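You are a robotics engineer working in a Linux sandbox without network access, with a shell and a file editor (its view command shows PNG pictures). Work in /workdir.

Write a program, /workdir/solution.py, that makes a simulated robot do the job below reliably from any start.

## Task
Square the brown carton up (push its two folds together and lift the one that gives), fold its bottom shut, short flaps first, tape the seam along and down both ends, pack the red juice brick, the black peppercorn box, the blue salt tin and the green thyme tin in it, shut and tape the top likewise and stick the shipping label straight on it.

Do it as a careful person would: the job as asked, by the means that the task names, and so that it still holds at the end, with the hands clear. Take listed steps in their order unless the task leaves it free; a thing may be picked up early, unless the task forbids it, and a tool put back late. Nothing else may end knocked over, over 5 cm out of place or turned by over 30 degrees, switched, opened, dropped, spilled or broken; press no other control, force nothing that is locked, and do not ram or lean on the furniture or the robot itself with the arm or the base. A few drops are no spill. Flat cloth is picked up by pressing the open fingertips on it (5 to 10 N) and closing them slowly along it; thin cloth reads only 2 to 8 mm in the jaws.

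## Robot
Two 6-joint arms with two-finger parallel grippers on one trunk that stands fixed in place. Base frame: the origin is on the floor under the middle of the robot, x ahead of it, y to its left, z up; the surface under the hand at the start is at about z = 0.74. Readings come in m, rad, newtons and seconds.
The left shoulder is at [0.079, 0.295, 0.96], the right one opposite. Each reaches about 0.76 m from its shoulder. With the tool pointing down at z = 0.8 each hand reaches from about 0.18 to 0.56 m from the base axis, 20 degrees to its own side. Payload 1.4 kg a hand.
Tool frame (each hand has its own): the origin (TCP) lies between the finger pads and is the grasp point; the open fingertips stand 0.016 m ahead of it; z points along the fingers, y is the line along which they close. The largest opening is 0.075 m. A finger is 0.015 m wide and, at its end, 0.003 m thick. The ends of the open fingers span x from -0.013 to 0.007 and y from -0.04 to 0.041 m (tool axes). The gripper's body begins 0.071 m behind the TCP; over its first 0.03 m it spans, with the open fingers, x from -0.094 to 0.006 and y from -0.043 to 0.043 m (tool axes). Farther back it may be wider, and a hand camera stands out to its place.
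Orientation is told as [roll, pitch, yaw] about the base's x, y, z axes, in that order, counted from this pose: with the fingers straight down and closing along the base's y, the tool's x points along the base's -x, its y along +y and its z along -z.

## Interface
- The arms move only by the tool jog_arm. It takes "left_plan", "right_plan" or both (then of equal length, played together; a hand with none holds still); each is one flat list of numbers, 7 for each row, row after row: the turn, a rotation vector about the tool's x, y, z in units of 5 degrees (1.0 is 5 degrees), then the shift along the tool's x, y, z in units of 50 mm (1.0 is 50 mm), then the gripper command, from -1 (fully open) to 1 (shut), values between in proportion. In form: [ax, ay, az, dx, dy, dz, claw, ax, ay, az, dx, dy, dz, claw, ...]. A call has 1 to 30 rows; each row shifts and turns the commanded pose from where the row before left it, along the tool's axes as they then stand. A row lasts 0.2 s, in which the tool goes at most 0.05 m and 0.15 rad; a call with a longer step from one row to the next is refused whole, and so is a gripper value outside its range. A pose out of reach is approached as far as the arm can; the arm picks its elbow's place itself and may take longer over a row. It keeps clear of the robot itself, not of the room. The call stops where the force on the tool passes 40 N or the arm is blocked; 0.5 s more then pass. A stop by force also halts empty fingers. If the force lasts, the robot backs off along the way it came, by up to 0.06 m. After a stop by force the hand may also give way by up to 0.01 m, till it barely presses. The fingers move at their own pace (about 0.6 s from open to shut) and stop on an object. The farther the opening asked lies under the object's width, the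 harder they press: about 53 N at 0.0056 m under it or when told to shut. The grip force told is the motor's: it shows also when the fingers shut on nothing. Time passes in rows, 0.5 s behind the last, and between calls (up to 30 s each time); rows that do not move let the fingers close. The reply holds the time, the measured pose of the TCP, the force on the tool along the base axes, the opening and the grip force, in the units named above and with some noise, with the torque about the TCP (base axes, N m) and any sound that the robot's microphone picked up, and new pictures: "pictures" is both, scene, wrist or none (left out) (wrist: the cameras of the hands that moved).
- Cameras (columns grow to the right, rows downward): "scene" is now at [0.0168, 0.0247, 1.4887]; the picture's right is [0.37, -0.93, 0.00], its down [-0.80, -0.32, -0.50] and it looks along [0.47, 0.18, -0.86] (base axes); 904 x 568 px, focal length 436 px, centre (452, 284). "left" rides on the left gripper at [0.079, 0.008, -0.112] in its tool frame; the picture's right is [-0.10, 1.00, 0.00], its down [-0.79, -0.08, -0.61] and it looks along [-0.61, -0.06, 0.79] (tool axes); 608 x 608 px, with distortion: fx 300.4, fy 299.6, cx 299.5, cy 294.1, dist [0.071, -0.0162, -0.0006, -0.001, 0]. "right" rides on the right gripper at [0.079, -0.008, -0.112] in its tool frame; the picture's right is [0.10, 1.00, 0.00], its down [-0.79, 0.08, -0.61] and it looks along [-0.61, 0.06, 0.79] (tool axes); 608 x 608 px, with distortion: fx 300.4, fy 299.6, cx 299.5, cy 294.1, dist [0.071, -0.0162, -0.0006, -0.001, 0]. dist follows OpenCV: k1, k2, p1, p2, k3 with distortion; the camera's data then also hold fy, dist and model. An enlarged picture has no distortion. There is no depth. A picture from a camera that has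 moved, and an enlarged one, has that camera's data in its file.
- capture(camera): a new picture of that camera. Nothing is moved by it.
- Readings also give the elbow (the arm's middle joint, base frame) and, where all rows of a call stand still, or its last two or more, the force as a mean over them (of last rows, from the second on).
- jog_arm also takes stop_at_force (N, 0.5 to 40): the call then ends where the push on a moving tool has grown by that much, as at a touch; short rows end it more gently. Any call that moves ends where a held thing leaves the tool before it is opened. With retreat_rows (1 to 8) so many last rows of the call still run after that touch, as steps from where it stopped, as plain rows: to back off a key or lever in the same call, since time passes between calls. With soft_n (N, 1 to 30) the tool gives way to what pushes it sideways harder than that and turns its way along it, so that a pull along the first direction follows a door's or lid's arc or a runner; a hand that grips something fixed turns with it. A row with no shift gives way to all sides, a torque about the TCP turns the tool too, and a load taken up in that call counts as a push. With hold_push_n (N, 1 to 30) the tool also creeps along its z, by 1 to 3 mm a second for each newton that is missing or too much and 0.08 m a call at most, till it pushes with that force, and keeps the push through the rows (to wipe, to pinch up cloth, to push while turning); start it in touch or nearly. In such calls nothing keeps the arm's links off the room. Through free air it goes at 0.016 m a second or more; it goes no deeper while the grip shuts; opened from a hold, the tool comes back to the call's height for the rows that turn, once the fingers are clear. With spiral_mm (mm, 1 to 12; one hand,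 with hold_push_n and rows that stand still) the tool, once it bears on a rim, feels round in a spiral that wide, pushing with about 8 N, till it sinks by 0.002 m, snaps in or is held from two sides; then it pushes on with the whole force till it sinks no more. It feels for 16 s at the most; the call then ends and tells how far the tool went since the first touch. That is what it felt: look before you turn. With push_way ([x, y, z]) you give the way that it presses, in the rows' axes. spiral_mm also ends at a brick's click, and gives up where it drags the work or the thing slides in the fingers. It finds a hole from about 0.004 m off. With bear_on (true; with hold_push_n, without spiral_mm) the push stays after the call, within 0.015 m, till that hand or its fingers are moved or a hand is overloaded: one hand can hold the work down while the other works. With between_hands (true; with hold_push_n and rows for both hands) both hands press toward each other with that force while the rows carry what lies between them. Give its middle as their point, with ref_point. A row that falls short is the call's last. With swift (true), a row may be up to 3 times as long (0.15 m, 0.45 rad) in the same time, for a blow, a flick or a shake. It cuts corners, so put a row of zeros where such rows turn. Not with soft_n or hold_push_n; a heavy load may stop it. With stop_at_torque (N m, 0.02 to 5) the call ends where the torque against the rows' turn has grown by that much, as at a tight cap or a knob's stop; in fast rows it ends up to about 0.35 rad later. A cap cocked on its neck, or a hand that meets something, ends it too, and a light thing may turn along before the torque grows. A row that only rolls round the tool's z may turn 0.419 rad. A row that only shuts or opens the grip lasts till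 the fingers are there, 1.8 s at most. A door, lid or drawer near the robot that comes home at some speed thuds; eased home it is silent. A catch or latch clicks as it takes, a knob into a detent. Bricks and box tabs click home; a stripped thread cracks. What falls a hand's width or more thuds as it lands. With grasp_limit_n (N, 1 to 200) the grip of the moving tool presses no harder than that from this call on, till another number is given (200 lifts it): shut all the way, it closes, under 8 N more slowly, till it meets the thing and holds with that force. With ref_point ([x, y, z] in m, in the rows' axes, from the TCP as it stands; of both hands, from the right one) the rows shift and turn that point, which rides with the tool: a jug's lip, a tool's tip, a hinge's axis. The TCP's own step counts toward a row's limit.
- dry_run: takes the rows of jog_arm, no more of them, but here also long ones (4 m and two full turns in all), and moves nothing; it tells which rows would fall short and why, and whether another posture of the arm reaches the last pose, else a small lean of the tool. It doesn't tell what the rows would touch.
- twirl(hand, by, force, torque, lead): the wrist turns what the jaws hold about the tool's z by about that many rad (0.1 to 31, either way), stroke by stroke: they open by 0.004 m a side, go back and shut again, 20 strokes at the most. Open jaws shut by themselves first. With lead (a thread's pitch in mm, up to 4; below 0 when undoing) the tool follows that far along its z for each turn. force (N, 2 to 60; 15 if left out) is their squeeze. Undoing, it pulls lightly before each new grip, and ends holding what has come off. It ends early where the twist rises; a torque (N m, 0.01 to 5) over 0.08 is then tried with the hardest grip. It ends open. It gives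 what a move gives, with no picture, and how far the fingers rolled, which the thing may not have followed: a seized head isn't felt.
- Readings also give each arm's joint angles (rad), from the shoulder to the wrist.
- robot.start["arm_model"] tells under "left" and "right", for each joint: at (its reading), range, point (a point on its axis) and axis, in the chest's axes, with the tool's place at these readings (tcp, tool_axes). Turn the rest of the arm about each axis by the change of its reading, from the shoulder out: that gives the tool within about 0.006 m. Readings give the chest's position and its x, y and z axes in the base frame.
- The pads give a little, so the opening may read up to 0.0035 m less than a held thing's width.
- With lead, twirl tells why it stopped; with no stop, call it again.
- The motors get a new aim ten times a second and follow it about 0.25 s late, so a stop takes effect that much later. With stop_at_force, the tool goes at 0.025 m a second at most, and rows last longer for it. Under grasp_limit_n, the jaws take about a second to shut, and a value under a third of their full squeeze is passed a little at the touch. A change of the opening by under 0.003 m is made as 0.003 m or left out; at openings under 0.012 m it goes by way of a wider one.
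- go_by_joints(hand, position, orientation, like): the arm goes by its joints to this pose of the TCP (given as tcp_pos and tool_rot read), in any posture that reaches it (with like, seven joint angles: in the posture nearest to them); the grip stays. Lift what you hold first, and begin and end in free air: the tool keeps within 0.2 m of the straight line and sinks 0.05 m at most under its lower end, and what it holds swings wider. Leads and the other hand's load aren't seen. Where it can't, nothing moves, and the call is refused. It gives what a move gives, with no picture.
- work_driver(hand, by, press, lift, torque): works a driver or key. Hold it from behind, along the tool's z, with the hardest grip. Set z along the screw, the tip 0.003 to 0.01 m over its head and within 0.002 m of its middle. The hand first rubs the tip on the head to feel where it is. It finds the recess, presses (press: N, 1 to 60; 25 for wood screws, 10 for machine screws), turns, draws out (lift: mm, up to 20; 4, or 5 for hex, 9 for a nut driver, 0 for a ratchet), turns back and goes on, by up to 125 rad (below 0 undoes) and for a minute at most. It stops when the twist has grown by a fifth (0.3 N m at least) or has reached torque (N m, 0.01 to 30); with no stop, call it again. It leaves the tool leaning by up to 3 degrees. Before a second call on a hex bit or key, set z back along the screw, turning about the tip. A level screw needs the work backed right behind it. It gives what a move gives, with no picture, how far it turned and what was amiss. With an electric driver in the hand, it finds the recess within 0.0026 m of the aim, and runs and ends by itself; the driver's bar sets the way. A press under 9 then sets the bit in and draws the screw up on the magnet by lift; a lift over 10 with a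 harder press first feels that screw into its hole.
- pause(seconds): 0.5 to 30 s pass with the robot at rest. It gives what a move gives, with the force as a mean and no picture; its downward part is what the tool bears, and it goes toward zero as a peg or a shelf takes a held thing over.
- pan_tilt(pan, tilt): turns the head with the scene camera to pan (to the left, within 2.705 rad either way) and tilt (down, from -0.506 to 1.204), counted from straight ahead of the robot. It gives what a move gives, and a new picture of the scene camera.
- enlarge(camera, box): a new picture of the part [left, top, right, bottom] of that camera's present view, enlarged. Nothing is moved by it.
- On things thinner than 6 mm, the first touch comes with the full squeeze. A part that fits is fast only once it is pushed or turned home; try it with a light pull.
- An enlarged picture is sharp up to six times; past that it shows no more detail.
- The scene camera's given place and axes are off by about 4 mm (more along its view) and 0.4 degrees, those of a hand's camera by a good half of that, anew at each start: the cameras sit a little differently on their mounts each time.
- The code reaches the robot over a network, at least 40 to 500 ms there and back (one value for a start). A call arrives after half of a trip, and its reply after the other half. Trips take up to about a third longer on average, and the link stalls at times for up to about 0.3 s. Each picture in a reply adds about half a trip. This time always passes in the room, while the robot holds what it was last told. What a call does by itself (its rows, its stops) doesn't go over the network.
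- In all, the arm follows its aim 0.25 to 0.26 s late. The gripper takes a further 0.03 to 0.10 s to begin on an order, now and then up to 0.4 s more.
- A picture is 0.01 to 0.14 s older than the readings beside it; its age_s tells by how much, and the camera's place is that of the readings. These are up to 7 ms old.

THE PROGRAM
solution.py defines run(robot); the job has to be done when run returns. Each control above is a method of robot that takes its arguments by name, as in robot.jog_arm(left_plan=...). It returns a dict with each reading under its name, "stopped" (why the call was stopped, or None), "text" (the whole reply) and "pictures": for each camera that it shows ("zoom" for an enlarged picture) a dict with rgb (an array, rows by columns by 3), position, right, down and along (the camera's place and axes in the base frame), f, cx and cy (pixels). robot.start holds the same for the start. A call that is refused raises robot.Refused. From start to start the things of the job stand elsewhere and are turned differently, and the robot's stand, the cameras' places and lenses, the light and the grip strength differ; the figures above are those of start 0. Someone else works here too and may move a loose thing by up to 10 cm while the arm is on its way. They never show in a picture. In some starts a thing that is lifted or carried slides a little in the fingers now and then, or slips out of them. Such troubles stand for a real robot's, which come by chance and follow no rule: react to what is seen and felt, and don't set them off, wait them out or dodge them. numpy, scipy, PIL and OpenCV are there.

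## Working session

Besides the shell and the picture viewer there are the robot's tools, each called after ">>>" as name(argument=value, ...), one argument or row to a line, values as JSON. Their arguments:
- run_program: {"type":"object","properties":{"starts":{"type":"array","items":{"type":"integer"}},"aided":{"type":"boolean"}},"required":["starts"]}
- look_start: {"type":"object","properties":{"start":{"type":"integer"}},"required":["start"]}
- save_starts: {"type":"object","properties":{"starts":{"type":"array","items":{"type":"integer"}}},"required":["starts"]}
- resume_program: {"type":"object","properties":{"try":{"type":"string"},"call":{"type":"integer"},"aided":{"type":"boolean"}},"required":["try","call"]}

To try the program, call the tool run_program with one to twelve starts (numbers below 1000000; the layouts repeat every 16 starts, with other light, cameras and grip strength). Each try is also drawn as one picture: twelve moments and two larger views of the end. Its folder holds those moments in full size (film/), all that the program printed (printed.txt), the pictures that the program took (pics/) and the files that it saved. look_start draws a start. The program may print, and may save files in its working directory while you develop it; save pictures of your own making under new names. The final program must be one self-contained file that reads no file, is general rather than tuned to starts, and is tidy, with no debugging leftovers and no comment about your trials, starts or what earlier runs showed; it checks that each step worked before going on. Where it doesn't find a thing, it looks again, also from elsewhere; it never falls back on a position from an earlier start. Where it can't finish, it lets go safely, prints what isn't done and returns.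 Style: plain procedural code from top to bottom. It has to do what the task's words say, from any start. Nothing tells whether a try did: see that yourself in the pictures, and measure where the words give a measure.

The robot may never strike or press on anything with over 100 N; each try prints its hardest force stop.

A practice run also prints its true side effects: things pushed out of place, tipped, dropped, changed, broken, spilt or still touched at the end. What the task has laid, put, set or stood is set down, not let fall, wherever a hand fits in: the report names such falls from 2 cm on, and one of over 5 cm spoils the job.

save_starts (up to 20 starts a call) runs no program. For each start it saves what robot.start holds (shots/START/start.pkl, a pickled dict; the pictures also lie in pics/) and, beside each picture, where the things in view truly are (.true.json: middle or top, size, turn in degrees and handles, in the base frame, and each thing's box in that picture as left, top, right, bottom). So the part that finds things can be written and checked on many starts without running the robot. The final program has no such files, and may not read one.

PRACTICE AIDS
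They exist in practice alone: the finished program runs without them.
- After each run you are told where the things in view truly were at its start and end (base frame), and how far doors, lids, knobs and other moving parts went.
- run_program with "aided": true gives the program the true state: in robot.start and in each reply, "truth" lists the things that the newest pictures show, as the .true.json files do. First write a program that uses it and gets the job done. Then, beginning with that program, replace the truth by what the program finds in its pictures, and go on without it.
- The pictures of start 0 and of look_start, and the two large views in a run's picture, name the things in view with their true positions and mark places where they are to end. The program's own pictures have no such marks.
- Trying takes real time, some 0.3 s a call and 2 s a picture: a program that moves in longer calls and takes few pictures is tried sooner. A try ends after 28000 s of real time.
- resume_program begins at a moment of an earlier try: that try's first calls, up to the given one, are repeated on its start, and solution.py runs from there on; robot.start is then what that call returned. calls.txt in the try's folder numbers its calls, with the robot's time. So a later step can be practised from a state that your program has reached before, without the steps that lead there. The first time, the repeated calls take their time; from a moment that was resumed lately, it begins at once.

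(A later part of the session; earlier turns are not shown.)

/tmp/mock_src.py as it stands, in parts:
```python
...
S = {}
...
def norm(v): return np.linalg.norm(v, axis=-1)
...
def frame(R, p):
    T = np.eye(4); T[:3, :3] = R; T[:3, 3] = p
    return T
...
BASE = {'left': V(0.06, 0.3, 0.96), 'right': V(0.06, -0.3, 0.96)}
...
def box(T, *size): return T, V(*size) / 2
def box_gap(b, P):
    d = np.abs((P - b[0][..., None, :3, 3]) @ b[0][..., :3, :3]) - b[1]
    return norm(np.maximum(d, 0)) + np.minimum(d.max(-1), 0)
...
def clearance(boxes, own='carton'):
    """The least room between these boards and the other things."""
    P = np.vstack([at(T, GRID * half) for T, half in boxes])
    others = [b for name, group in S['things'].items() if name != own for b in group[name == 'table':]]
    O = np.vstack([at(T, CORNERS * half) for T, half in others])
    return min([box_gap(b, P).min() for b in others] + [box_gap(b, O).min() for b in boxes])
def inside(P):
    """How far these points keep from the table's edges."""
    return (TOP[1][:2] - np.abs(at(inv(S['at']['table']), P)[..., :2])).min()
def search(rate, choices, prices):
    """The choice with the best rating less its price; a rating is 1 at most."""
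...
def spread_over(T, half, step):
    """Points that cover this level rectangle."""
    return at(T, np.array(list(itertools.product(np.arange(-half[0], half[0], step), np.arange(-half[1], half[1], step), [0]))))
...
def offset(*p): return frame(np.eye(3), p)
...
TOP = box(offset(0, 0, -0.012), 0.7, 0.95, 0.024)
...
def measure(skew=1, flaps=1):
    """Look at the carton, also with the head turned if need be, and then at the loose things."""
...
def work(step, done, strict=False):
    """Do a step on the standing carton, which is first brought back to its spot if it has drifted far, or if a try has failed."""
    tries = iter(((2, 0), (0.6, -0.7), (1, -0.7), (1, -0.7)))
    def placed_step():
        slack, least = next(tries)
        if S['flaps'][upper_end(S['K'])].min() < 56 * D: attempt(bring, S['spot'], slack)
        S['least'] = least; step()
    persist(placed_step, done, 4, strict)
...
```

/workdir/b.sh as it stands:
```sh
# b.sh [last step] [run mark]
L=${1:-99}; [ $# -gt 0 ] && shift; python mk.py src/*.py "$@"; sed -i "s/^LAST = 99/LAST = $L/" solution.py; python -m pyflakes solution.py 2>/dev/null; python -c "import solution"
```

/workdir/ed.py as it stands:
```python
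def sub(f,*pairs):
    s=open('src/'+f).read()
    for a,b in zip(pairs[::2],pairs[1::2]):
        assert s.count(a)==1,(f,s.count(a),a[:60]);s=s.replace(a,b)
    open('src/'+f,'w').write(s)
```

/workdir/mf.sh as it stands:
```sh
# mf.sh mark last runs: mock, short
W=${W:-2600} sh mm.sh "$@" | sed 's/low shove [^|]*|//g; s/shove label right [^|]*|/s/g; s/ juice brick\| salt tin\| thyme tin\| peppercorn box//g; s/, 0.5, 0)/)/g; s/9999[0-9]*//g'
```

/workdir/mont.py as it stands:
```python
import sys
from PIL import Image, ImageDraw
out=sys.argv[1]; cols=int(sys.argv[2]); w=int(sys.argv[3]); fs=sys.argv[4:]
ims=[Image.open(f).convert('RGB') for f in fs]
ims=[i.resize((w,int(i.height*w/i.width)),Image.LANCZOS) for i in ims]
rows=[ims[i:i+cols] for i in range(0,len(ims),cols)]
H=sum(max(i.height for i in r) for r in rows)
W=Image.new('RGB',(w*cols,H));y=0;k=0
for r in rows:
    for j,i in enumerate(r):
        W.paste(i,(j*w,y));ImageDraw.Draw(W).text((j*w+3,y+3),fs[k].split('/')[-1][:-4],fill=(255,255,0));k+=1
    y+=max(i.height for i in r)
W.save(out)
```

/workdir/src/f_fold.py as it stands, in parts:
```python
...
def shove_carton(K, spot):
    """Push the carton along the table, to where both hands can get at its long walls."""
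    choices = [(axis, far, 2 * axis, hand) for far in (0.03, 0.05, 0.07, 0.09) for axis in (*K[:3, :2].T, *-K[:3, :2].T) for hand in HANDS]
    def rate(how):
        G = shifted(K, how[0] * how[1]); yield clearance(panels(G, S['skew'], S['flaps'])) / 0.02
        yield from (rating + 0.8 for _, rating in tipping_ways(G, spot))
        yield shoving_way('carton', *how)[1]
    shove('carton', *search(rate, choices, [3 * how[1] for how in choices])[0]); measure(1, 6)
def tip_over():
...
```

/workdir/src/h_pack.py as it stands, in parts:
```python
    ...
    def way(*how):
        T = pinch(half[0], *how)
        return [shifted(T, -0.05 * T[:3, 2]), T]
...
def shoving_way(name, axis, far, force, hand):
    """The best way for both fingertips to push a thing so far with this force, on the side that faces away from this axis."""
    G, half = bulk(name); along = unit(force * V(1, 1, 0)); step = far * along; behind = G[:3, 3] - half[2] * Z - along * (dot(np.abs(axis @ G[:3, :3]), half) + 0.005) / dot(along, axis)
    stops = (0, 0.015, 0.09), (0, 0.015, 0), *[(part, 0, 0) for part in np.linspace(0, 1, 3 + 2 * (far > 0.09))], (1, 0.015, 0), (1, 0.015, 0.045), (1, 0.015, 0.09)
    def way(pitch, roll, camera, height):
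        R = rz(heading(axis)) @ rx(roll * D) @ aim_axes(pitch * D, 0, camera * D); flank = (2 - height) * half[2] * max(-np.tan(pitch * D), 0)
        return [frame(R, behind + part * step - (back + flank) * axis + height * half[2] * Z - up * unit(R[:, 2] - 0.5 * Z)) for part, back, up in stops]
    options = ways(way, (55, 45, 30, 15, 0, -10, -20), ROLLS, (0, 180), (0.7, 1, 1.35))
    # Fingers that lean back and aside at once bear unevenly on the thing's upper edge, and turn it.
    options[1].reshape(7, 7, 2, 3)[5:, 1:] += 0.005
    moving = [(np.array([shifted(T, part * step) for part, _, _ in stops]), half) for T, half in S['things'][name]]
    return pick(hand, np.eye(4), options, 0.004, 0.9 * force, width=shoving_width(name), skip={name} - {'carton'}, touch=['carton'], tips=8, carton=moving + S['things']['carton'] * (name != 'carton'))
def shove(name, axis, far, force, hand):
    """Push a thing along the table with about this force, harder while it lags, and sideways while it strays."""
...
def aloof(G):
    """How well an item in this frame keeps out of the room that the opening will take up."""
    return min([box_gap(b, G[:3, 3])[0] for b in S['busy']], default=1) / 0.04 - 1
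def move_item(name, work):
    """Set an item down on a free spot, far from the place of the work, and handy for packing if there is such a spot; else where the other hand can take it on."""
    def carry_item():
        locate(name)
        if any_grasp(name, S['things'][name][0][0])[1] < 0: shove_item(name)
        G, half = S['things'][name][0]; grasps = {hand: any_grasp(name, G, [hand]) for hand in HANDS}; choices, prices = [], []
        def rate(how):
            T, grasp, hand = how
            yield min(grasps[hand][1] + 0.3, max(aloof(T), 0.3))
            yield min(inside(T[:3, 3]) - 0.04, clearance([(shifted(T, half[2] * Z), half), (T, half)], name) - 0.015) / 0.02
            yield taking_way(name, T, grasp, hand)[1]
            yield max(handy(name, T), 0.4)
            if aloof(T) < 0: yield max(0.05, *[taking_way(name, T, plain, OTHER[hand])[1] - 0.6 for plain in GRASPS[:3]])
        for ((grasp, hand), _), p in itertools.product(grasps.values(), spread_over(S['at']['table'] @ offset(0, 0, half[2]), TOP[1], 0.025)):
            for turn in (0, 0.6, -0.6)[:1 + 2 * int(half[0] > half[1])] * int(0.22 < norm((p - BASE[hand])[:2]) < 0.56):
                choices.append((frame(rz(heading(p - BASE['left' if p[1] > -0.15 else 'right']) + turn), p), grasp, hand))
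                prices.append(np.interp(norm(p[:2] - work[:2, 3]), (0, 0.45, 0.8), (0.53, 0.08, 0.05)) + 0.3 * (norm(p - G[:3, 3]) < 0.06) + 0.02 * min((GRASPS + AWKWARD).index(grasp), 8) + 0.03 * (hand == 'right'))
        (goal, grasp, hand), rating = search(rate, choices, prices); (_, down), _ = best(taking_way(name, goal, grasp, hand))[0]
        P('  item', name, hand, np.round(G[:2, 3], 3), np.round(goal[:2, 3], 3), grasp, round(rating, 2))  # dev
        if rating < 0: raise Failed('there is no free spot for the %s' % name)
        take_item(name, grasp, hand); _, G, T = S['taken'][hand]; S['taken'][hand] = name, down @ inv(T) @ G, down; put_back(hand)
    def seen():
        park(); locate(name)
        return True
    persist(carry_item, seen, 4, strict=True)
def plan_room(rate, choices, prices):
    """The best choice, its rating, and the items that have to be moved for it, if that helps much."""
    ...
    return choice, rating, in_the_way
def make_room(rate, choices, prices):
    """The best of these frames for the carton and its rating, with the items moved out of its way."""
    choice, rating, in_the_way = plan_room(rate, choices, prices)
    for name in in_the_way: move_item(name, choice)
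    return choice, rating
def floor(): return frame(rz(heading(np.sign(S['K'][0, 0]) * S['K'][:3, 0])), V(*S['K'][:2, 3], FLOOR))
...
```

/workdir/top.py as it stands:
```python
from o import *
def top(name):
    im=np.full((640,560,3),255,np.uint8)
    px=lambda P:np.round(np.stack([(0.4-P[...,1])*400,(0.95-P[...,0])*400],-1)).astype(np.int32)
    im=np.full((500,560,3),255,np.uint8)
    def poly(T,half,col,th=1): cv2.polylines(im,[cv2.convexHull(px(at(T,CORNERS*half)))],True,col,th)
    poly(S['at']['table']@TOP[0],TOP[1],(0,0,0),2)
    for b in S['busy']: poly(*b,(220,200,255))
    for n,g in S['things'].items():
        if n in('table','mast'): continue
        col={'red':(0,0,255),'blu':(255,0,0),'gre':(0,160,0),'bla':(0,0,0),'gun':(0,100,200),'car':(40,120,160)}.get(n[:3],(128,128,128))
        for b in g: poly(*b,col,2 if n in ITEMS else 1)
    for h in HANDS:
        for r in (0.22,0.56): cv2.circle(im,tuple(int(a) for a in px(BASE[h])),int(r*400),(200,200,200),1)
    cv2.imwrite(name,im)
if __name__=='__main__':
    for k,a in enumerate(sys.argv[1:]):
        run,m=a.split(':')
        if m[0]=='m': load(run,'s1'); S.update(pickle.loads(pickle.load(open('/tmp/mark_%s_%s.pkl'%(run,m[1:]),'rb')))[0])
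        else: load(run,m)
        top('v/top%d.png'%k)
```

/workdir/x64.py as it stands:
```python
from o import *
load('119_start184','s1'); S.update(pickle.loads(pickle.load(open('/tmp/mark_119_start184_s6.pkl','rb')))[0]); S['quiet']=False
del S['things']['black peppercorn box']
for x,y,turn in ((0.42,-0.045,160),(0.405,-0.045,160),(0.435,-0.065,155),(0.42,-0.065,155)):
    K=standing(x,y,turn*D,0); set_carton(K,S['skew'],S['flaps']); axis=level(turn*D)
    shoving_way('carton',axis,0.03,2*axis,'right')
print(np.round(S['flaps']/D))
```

```bash
cd /workdir && cat > e_.py <<'E'
from ed import sub
sub('h_pack.py',
"""touch=['carton'], tips=8, carton=moving""", """touch=['carton'], tips=12 if name == 'carton' else 8, carton=moving""",
"""def make_room(rate, choices, prices):
    \"\"\"The best of these frames for the carton and its rating, with the items moved out of its way.\"\"\"
    choice, rating, in_the_way = plan_room(rate, choices, prices)
    for name in in_the_way: move_item(name, choice)
""",
"""def make_room(rate, choices, prices, work=None):
    \"\"\"The best choice and its rating, with the items moved away from the place of the work, or else from the chosen frame.\"\"\"
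    choice, rating, in_the_way = plan_room(rate, choices, prices)
    for name in in_the_way: move_item(name, choice if work is None else work)
""")
sub('f_fold.py', """*search(rate, choices, [3 * how[1] for how in choices])[0]); measure(1, 6)""", """*make_room(rate, choices, [3 * how[1] for how in choices], K)[0]); measure(1, 6)""")
E
python e_.py && sh b.sh && python x64.py; time sh mf.sh s1 99 119_start184 119_start153
```

```text
  chose right [0, -30, 0, 1.35] -0.0032 {'carton': ((-0.003), 2)}
  chose right [0, -30, 0, 1.35] -0.0032 {'carton': ((-0.003), 2)}
  chose right [0, -30, 0, 1.35] -0.0032 {'carton': ((-0.003), 2)}
  chose right [15, -45, 0, 0.7] 0.004 {}
[[90. 90. 90. 90.]
 [ 0.  0.  0.  0.]]
119_start184:  feeder [0.028 -0.35 0.] opening [0.42 -0.005] 32| item red right [0.413 -0.085] [0.184 -0.708] (-8) 1| item blue right [0.527 -0.016] [0.255 -0.813] (22) 1| s  s  s  s item green right [0.364 -0.003] [0.201 -0.548] (0) 1| item black left [0.418 0.15] [0.271 0.017] (0) 0.3| item black right [0.271 0.017] [0.413 -0.371] (0) 0.29| opening [0.42 -0.005] 32 0.87 ['black']| gun spot [0.002 -0.57] -28 0.73 ready 0.9| item black right [0.413 -0.371] [0.271 0.017] (0) 0.3| opening spot [0.42 -0.005] 32 0.87| move left [0.42 -0.045 0.868] 160 0.86| low crease [0.2]| TROUBLE the hands cannot reach that| TROUBLE the hands cannot reach that| TROUBLE the hands cannot reach that|TROUBLE the hands cannot reach that|FAILED turning the carton over the hands cannot reach that|
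119_start153:  feeder [0.028 -0.4 0.] opening [0.42 -0.055] 24| item green right [0.429 -0.232] [0.222 -0.779] (0) 1| s  s  s  s item red right [0.528 0.056] [0.151 -0.744] (40) 0.49| item blue right [0.407 0.168] [0.186 -0.567] (32) 0.63| item black right [0.284 0.014] [0.24 -0.691] (0) 0.47| opening [0.42 -0.055] 24 1 []| gun spot [-0.012 -0.553] -32 0.79 ready 0.9| opening spot [0.42 -0.055] 24 1| move left [0.405 -0.025 0.868] 155 0.89| shove carton left [-0.013 -0.027 0.] 1.0| low tip_over [2.3, 0.2, 0.8]| tip [0.37 0.] 0.1| move left [0.435 -0.045 0.795] 155 0.54| low bend_flap [1.0, -0.2]|TROUBLE the hands cannot reach that| low bend_flap [1.0, -0.2]| slot red [-0.05 0.034 0.] 0.84 right (0) 1| slot black [-0.05 -0.034 0.] 0.91 right (0) 0.75| slot blue [0.035 0.034 0.] 0.98 right (15) 0.98| slot green [0.035 -0.034 0.] 0.51 right (15) 0.58| spot [0.435 0.045 0.795]| s s sDONE [177s]|
real	2m57.595s
user	5m4.767s
sys	0m13.210s
```

```bash
cd /workdir && cat > e_.py <<'E'
from ed import sub
sub('h_pack.py', """tips=12 if name == 'carton' else 8""", """tips=8""")
sub('f_fold.py', """        yield shoving_way('carton', *how)[1]
    shove('carton', *make_room(rate, choices, [3 * how[1] for how in choices], K)[0]); measure(1, 6)""",
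"""        yield shoving_way('carton', *how)[1] + 0.5
    how = make_room(rate, choices, [3 * how[1] for how in choices], K)[0]; S['least'] = -1.1; shove('carton', *how); measure(1, 6)""")
E
python e_.py && sh b.sh && FROM=s6 sh mf.sh s1 99 119_start184
```

```text
119_start184:   shove carton right [-0.028 0.01 0.] -0.8| shove black left [-0.02 -0.035 0.] 1.0| low carry_item [-0.2]| item black right [0.251 -0.017] [0.273 -0.725] (8) -0.33| low take_item [-0.6]| low tip_over [2.2, 0.2, 0.7]| tip [0.37 0.] 0.1| move left [0.435 -0.045 0.795] 155 0.54| low bend_flap [1.0, -0.5]|TROUBLE the hands cannot reach that| low bend_flap [1.0, -0.5]| slot red [-0.05 0.034 0.] 0.84 right (0) 1| slot black [-0.05 -0.034 0.] 0.91 right (8) -0.2| shove black right [-0.06 0.104 0.] 1.0| item black right [0.213 -0.621] [0.167 -0.725] (28, -1, 0) 1| slot blue [0.035 0.034 0.] 0.98 right (22) 0.98| slot green [0.035 -0.034 0.] 0.51 right (15) 0.55| spot [0.435 0.045 0.795]| s s sDONE [71s]|
```

```bash
cd /workdir && cat > e_.py <<'E'
from ed import sub
sub('h_pack.py',
"""        for ((grasp, hand), _), p in itertools.product(grasps.values(), spread_over(S['at']['table'] @ offset(0, 0, half[2]), TOP[1], 0.025)):
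""",
"""        spots = spread_over(S['at']['table'] @ offset(0, 0, half[2]), TOP[1], 0.025); free = spots[[is_free(p, name) for p in spots]]
        for ((grasp, hand), _), p in itertools.product(grasps.values(), spots):
""",
"""prices.append(np.interp(norm(p[:2] - work[:2, 3]), (0, 0.45, 0.8), (0.53, 0.08, 0.05)) + 0.3 * (norm(p - G[:3, 3]) < 0.06) + """,
"""waste = sum(box_gap((choices[-1][0], half), free) < 0.05) / (len(free) + 10) + (norm(p - G[:3, 3]) < 0.06)
                prices.append(0.5 - min(norm(p[:2] - work[:2, 3]), 0.45) + 0.4 * waste + """,
"""def move_item(name, work):""",
"""def is_free(p, name):
    \"\"\"Whether this spot is one that the right hand could put a small item on, were this item gone.\"\"\"
    return 0.22 < norm((p - BASE['right'])[:2]) < 0.56 and inside(p) > 0.045 and aloof(offset(*p)) > 0.3 and clearance([box(offset(*p), 0.05, 0.05, 0.03)], name) > 0.02
def move_item(name, work):""")
E
python e_.py && sh b.sh && time sh mf.sh s1 1 119_start184 118_start120 119_start152 119_start153 119_start169 119_start162 118_start137 118_start121; python top.py 119_start{184,152,153,169}:ms2 118_start12{0,1}:ms2; python mont.py m.png 3 450 v/top[0-5].png
```

```text
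119_start184:  feeder [0.028 -0.35 0.] opening [0.42 -0.005] 32| item red right [0.413 -0.085] [0.184 -0.708] (-8) 1| item blue right [0.527 -0.016] [0.201 -0.548] (22) 1| s  s  s  s item green right [0.364 -0.003] [0.273 -0.76] (0) 0.92| item black left [0.418 0.15] [0.271 0.017] (0) 0.3| item black right [0.271 0.017] [0.413 -0.371] (0) 0.29| opening [0.42 -0.005] 32 0.87 ['black']| gun spot [0.002 -0.57] -28 0.73 ready 0.9|DONE [69s]|
118_start120:  feeder [0.028 -0.4 0.] opening [0.42 -0.055] 24| item red right [0.414 -0.085] [0.203 -0.691] (-8) 0.91| item blue right [0.527 -0.017] [0.291 -0.779] (22) 1| s  s  s  s item green right [0.364 -0.003] [0.185 -0.568] (0) 0.69| item black left [0.418 0.15] [0.271 0.016] (0) 0.3| item black right [0.271 0.016] [0.396 -0.39] (0) 0.21| opening [0.42 -0.055] 24 0.84 []| gun spot [0.024 -0.587] -39 0.97 ready 1.0|DONE [62s]|
119_start152:  feeder [0.028 -0.4 0.] opening [0.42 -0.055] 24| item red right [0.414 -0.085] [0.203 -0.692] (-8) 0.9| item blue right [0.528 -0.017] [0.292 -0.78] (22) 1| s  s  s  s item green right [0.365 -0.003] [0.186 -0.568] (0) 0.78| item black left [0.419 0.15] [0.273 0.015] (0) 0.3| item black left [0.273 0.015] [0.414 0.157] (0) 0.32| opening [0.42 -0.055] 24 1 []| gun spot [0.025 -0.587] -39 0.95 ready 1.0|DONE [64s]|
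119_start153:  feeder [0.028 -0.4 0.] opening [0.42 -0.055] 24| item green right [0.429 -0.232] [0.169 -0.726] (0) 1| s  s  s  s item red right [0.528 0.056] [0.275 -0.761] (40) 1| item blue right [0.407 0.168] [0.186 -0.567] (32) 0.63| item black left [0.284 0.014] [0.414 0.158] (0) 0.34| opening [0.42 -0.055] 24 0.98 []| gun spot [-0.012 -0.553] -32 0.79 ready 0.9|DONE [63s]|
119_start169:  feeder [0.028 -0.35 0.] opening [0.42 -0.005] 32| item green right [0.43 -0.232] [0.205 -0.549] (0) 1| s  s  s  s item red right [0.528 0.057] [0.241 -0.796] (40) 1| item blue right [0.407 0.169] [0.205 -0.69] (32) 1| item black right [0.284 0.014] [0.135 -0.726] (0) 0.43| opening [0.42 -0.005] 32 0.9 []| gun spot [0.018 -0.531] -34 0.5 ready -0.8|DONE [61s]|
119_start162:  feeder [0.027 0.027 0.] opening [0.44 -0.105] 8|  s  s item red right [0.421 -0.03] [0.325 -0.53] (0) 1| item blue right [0.504 -0.12] [0.272 -0.759] (0) 1| item green right [0.653 -0.038] [-0.011 -0.512] (40) 0.5| item black right [0.574 -0.089] [0.06 -0.583] (-24, 0.5, 14) 0.5| opening [0.44 -0.105] 8 1 []| gun spot [0.165 -0.556] -43 0.6 ready -68.0|DONE [30s]|
118_start137:  feeder [0.028 -0.4 0.] opening [0.42 -0.055] 24| item green right [0.43 -0.234] [0.169 -0.728] (0) 1| s  s  s  s item red right [0.529 0.055] [0.275 -0.763] (40) 1| item blue right [0.407 0.166] [0.186 -0.569] (32) 0.63| item black left [0.284 0.012] [0.413 0.157] (0) 0.33| opening [0.42 -0.055] 24 0.97 []| gun spot [-0.012 -0.554] -32 0.78 ready 0.9|DONE [60s]|
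118_start121:  feeder [0.028 -0.35 0.] opening [0.42 -0.005] 32| item green right [0.429 -0.233] [0.203 -0.549] (0) 1| s  s  s  s item red right [0.529 0.056] [0.168 -0.725] (40) 1| item blue right [0.407 0.168] [0.256 -0.814] (32) 1| item black right [0.284 0.014] [0.256 -0.708] (0) 0.45| opening [0.42 -0.005] 32 0.89 []| gun spot [-0.013 -0.552] -32 0.68 ready 0.8|DONE [60s]|
real	4m8.502s
user	7m23.620s
sys	0m20.131s
```

View /workdir/m.png

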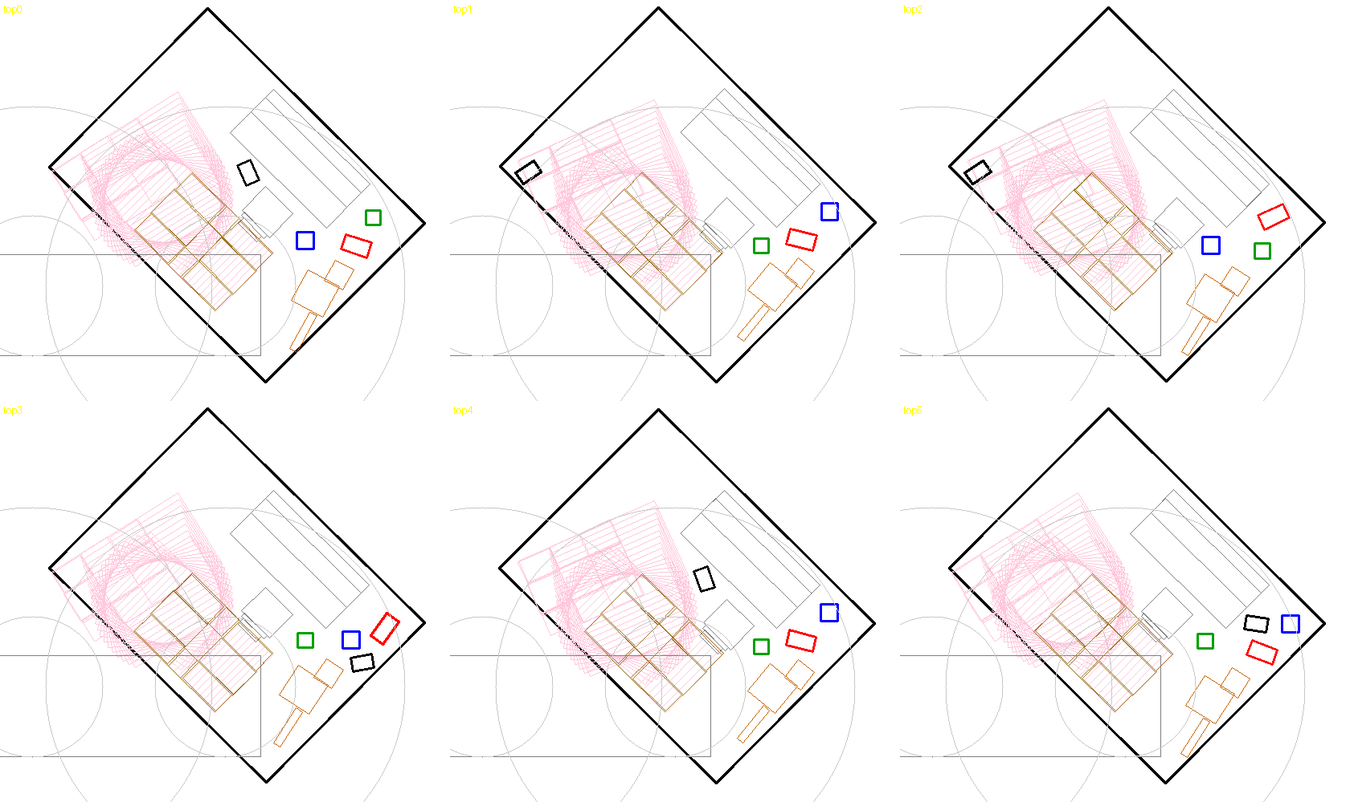

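```bash
cd /workdir && wc -l src/*.py && cat b.sh && cat src/i_room.py src/j_run.py src/z_dev.py
```

```text
   311 src/a_arm.py
   134 src/b_see.py
   185 src/c_find.py
   269 src/d_square.py
    72 src/e_gun.py
   222 src/f_fold.py
   110 src/g_tape.py
   203 src/h_pack.py
    53 src/i_label.py
    80 src/i_room.py
    41 src/j_run.py
    49 src/z_dev.py
  1729 total
# b.sh [last step] [run mark]
L=${1:-99}; [ $# -gt 0 ] && shift; python mk.py src/*.py "$@"; sed -i "s/^LAST = 99/LAST = $L/" solution.py; python -m pyflakes solution.py 2>/dev/null; python -c "import solution"
# ---- making room on a crowded table
def drawing_way(name, top, step):
    """The best way for the right hand's open fingertips to ride on this point of a thing's top, by this step."""
    out = heading(top - BASE['right']) / D; stops = (0, 0.04), (0, 0), (0.5, 0), (1, 0), (1, 0.04)
    options = ways(lambda lean, aside, camera: [tool(lean, out + aside, camera, top + part * step + up * Z) for part, up in stops], (0, 10, 20), (0, 40, -40), (180, 0))
    return pick('right', np.eye(4), options, 0.01, width=0.055, skip=[name])
def draw_along(name, top, step):
    """Press on a thing's top, and draw it along the table by this step."""
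    (above, *way, off), _ = best(drawing_way(name, top, step))[0]
    travel('right', above, 0.055); servo('right', shifted(way[0], 0.012 * Z)); push('right', way[0], -8 * Z); push('right', way, 2 * unit(step) - 8 * Z, 0.04)
    for force in (3.5, 5, 6.5, 8):
        loc(way[-1], 'drawn')  # dev
        if dot(way[-1][:3, 3] - tip('right'), unit(step)) > 0.005: push('right', way[-1], force * unit(step) - 8 * Z, 0.04)
    lift_off('right', way[-1], (off - way[-1])[:3, 3])
def free_gun():
    """If the gun lies too near the robot to be gripped, draw it away; it will be put back as near its place as the hand gets."""
    def reach(G): return max(gun_reach(grip, G) for grip in GRIPS)
    def draw_gun():
        now = S['at']['gun']; draw_along('gun', at(now @ ROLL[0], 0, 0, ROLL[1][2]), 0.06 * away); set_thing('gun', shifted(now, 0.05 * away))
    def drawn():
        park(); locate('gun')
        return reach(S['at']['gun']) > 0.3
    if reach(S['at']['gun']) > -0.3: return
    spots = [shifted(S['at']['gun'] @ frame(rz(turn * D), 0 * Z), 0.03 * level(a * D)) for turn in (0, 12, -12) for a in range(0, 360, 30)]
    S['home']['gun'] = max(spots, key=lambda G: reach(G) + reach(between(S['at']['gun'], G, 0.7))); away = unit((S['home']['gun'] - S['at']['gun'])[:3, 3]); persist(draw_gun, drawn)
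def lane(G):
    """The room that the label's feeder takes up on its way between this frame and the one beside its own place."""
    home = S['home']['label']; x, y, _ = at(inv(home), G[:3, 3])
    return home @ offset(x, y / 2, 0) @ FEEDER[0], FEEDER[1] + abs(y) / 2 * Y
def slide_feeder(goal):
    """Push the label's feeder along one of its axes into this frame, a step at a time; pushing a little upward eases it."""
    def rest(): return (goal - S['at']['label'])[:3, 3]
    axis = max([*goal[:3, :2].T, *-goal[:3, :2].T], key=lambda axis: dot(axis, rest())); aside = np.cross(Z, axis); doubt = {'left': 0.25, 'right': 0}; stuck = 0
    for _ in range(20):
        way = dot(rest(), axis); force = 11.5 * unit(axis + np.clip(dot(rest(), aside) / 0.08, -0.28, 0.28) * aside) + 3.5 * Z
        if way < 0.01: return
        choices = [(axis, min(far, way + min(0.007 * stuck, 0.014)), force, hand) for far in (0.15, 0.1, 0.05) for hand in HANDS]
        how = search(lambda how: [shoving_way('label', *how)[1]], choices, [0.45 - 3 * far + doubt[hand] for _, far, _, hand in choices])[0]
        if attempt(shove, 'label', *how): let_go()
        park(); locate('label'); stuck = (stuck + 1) * (dot(rest(), axis) > way - 0.012); doubt[how[3]] += 0.15 * (stuck > 0)
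    raise Failed("the label's feeder does not slide")
def move_items(names):
    """Move these items out of the way, the easiest to grip first."""
    names = list(names)
    while names: move_item(names.pop(np.argmax([any_grasp(name, S['things'][name][0][0])[1] for name in names])), PACKING)
def clear_table():
    """Plan where the carton is to be opened, and move the items, the label's feeder and the gun that would be in the way."""
    free_gun(); things = dict(S['things']); home = S['at']['label']
    for name in ('gun', *ITEMS): del S['things'][name]
    def rate(G):
        set_thing('label', G); yield 1 if G is home else clearance([lane(G)], 'label') / 0.008
        yield search(opening_rating, *opening_spots())[1]
    shifts = [V(x, y * side, 0) for x, y in ((0.027, 0.027), (0.028, 0.3), (0.028, 0.35), (0.028, 0.4)) for side in (1, -1)]
    aside = search(rate, [home] + [home @ offset(*shift) for shift in shifts], np.r_[0, 0.5 + norm(np.array(shifts))])[0]
    set_thing('label', aside); goal = search(opening_rating, *opening_spots())[0]
    P('  feeder', np.round(at(inv(home), aside[:3, 3]), 3), 'opening', np.round(goal[:2, 3], 3), round(heading(goal[:3, 0]) / D))  # dev
    S['busy'] = [lane(aside), *panels(*raised(goal, 135)), *[(T @ SHEET[0], SHEET[1]) for T in sheet_path(sheet(), goal)[0]]]; set_thing('label', home); S['things'] = things
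    def in_the_way(name): return aside is not home and aloof(S['at'][name]) < 0
    names = [name for name in ITEMS if handy(name, S['things'][name][0][0]) < 0.5 or in_the_way(name)]
    first = [name for name in names if aside is not home and box_gap(lane(aside), S['at'][name][:3, 3])[0] < 0.11]; move_items(first)
    for G in (home @ offset(at(inv(home), aside[:3, 3])[0], 0, 0), aside) * (aside is not home): slide_feeder(G)
    del S['busy'][0]; move_items([name for name in names if name not in first]); move_items(filter(in_the_way, ITEMS)); clear_gun()
def feeder_back():
    """Draw the carton out of the way to the label if need be, and slide the label's feeder back if it is far from its place."""
    home, now = S['home']['label'], S['at']['label']; K, *shape = carton_state()
    def away(): return norm((S['at']['label'] - home)[:3, 3]) > 0.047
    def clear(): return min(box_gap(lane(now), at(T, CORNERS * half)).min() for T, half in S['things']['carton'])
    def rate(step):
        set_carton(shifted(K, step), *shape); yield min(clear() - 0.02, clearance(S['things']['carton']), inside(at(S['K'], CORNERS * V(0.1, 0.07, 0)))) / 0.025
        yield drawing_way('carton', seam(K)[:3, 3], step)[1]
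        yield best_label_grip()[1]
    def draw_carton(): draw_along('carton', seam(S['K'])[:3, 3], spot - S['K'][:3, 3]); set_carton(frame(S['K'][:3, :3], spot), *shape)
    if not away() and best_label_grip()[1] > -0.2: return
    goal = home @ offset(0.015, 0, 0) if away() else now
    steps = spread_over(np.eye(4), V(0.21, 0.21), 0.03); set_thing('label', goal); spot = K[:3, 3] + search(rate, steps, norm(steps))[0]; set_thing('label', now); set_carton(K, *shape)
    P('  spot', np.round(spot, 3))  # dev
    persist(draw_carton, lambda: measure() and norm(spot - S['K'][:3, 3]) < 0.02); locate('label')
    for _ in range(3):
        if away(): slide_feeder(goal)
    if away(): raise Failed("the label's feeder is not back in its place")
# ---- the job
def work_rating(K):
    """How well the upper end can be folded and taped with the carton in this frame."""
    end = upper_end(K); left, right = sides(K, (0, 2)); flaps = turned(S['flaps'], end, {left: -47 * D, ends(K)[0]: -52 * D * end})
    creased = turned(flaps, end, {1: 48 * D, 3: 48 * D}); locked = turned(flaps, end, {1: 86 * D, 3: 86 * D, left: 44 * D})
    if end: yield clearance(panels(K, S['skew'], turned(flaps, end, {left: -85 * D}))) / 0.05
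    yield from (way[1] for way in taping_ways(K, locked))
    yield from (way[1] + 0.3 for way in [*[crease_way('right', K, flaps, i) for i in (1, 3)], *locking_ways(K, creased), *long_flap_ways(K, locked, right)])
def stand(end):
    """Stand the carton where the hands can work on it, with this end up."""
    spots = np.array(list(itertools.product(V(0.405, 0.42, 0.435) + 0.015 * end, np.arange(-0.085 + 0.04 * end, 0.06, 0.02), (160, 155, 165) + (-20, -25, -15) * end)))
    prices = 3 * norm(spots[:, :2] - V(0.42 + 0.015 * end, -0.045)) + np.abs(spots[:, 2] % 180 - 160) / 150
    def rate(K):
        yield carton_path(S['K'], K)[1]
        yield from work_rating(K)
        yield max(way[1] for way in carry_ways(K, end)) + 0.1
    S['spot'] = make_room(rate, [standing(x, y, turn * D, end) for x, y, turn in spots], prices)[0]; bring(S['spot'])
def turn_over():
    def tipped():
        measure(1, 6); K = S['K']
        if K[2, 2] < -0.7 and not tape_shows(()): set_carton(resting(K @ frame(ry(np.pi), 0 * Z), S['skew'], S['flaps']), S['skew'], S['flaps']); measure(1, 6)
        return S['K'][2, 2] > -0.7
    persist(tip_over, tipped)
    mark('tipped')  # dev
    stand(1)
STEPS = [('finding the things', survey), ('making room', clear_table), ('squaring the carton up', square_up), ('standing it bottom up', lambda: stand(0)),
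         ('folding the bottom', shut_end), ('taping the bottom', tape_seam), ('turning the carton over', turn_over), ('packing', pack), ('folding the top', shut_end), ('taping the top', tape_seam),
         ('putting the gun back', lambda: move_gun(S['home']['gun'])), ('putting the feeder back', feeder_back), ('sticking the label on', stick_label)]
def run(robot):
    begin(robot)
    first = restore()  # dev
    for k, (name, step) in enumerate(STEPS):
        if k < first or k > LAST: continue  # dev
        S['step'] = k; P('BEGIN', name, S['n'], round(S['last']['t']))  # dev
        trouble = attempt(step)
        if trouble:
            let_go(); attempt(park); print('Stopped, as %s. Not done: %s.' % (trouble, ', '.join(name for name, _ in STEPS[k:])))
            P('FAILED', name, trouble)  # dev
            return
        S['step'] = k + 1; mark('s%d' % (k + 1))  # dev
    P('DONE')  # dev
# ---- practice only
WHICH = []
def why(hand, poses, enough, skip=(), force=None, **kw):
    q, m = ik(hand, np.array(poses)); names = list(S['things']) + ['arm']; out = {'reach': (round(m.min(), 2), int(m.argmin()), np.round(q[m.argmin()], 1).tolist())} if m.min() < enough * 10 else {}
    base = gap(hand, q, skip=names, **kw)
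    for n in names + ['self']:
        g = gap(hand, q, skip=[k for k in names if k != n or k in skip], **kw); g = g if n == 'self' else np.where(g < base, g, 1)
        if g.min() < enough: out[n] = (round(g.min(), 3), int(g.argmin()))
    return str(out).replace('np.float64', '')
TR = {}
def truth():
    T = {t['name'].replace('brown carton ', ''): t for t in S['last'].get('truth', [])}; TR.update(T)
    return T
def show(tag=''):
    T = truth(); c = T.get('brown carton')
    P('   T', tag, (c['centre'], c['yaw'], c['tilt']) if c else None, ' '.join('%s:%.0f' % (''.join(w[0] for w in n.split()), t['now']) for n, t in sorted(T.items()) if abs(t.get('now', 0)) > 2 and n not in ('back wall',)))
def true_frame(name): return frame(rz(TR[name]['yaw'] * D), TR[name]['centre'])
MARKS = {}
def mark(name):
    MARKS[name] = pickle.dumps(({k: v for k, v in S.items() if k not in ('robot', 'last')}, TR)); P('MARK', name, S['n'])
    pickle.dump(MARKS, open('marks.pkl', 'wb'))
def restore():
    import base64, zlib
    truth()
    if 'STATE' not in globals(): return 0
    s, t = pickle.loads(zlib.decompress(base64.b64decode(STATE[1]))); S.update(s); TR.update(t); S['sent'] = s.get('sent', dict(s['aim'])); S['taped'] = s['taped'] if np.ndim(s.get('taped')) else np.array([s['step'] > 5, s['step'] > 9])
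    return S['step']
LAST = 99
import pickle
np.set_printoptions(suppress=True, precision=4, linewidth=200)
LOG = []
def P(*a):
    if not LOG: LOG.append(open('log.txt', 'w'))
    print(*a, file=LOG[0], flush=True)
def loc(C,tag):
    show(tag);P('      ',*['%s %s %s'%(h[0],np.round(at(inv(C),tip(h)),3),np.round(C[:3,:3].T@felt(h),1)) for h in HANDS])
def draw(pic,solids,name):
    im=np.ascontiguousarray(pic['rgb'].astype(np.uint8)[:,:,::-1]);im[pic['hidden']>0,0]=140
    for group in solids:
        for u in outline(pic,group)[3]: cv2.circle(im,tuple(int(a) for a in u),1,(255,255,0),-1)
    cv2.imwrite(name,im)
def report(tag,pic=None):
    T,h=S['things']['carton'][0];c=truth().get('brown carton')
    P('  ==',tag,'front wall err',c and np.round((T[:3,3]-c['centre'])*1e3),'K',np.round(S['K'][:3,3],3),'long axis %.1f skew %.1f'%(heading(S['K'][:3,0])/D,S['skew']/D),np.round(S['flaps']/D).astype(int).tolist());show()
    if pic is not None: draw(pic,[solids(S['things']['carton'])],'fit_%03d.jpg'%S['n'])
def versus(name,T,tag=''):
    t=TR.get({'gun': 'red tape gun', 'label': 'shipping label', 'carton': 'brown carton'}.get(name, name))
    e=t and wrap(heading(T[:3,0])-t['yaw']*D-np.pi/2*(name in ('label','carton')))
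    P('  at',name.split()[0],tag,np.round(T[:3,3],3),round(heading(T[:3,0])/D),*(('err',np.round((T[:3,3]-t['centre'])*1e3).astype(int),0 if 'tin' in name else round((wrap(2*e)/2 if name in ITEMS else e)/D,1)) if t else ()))
```

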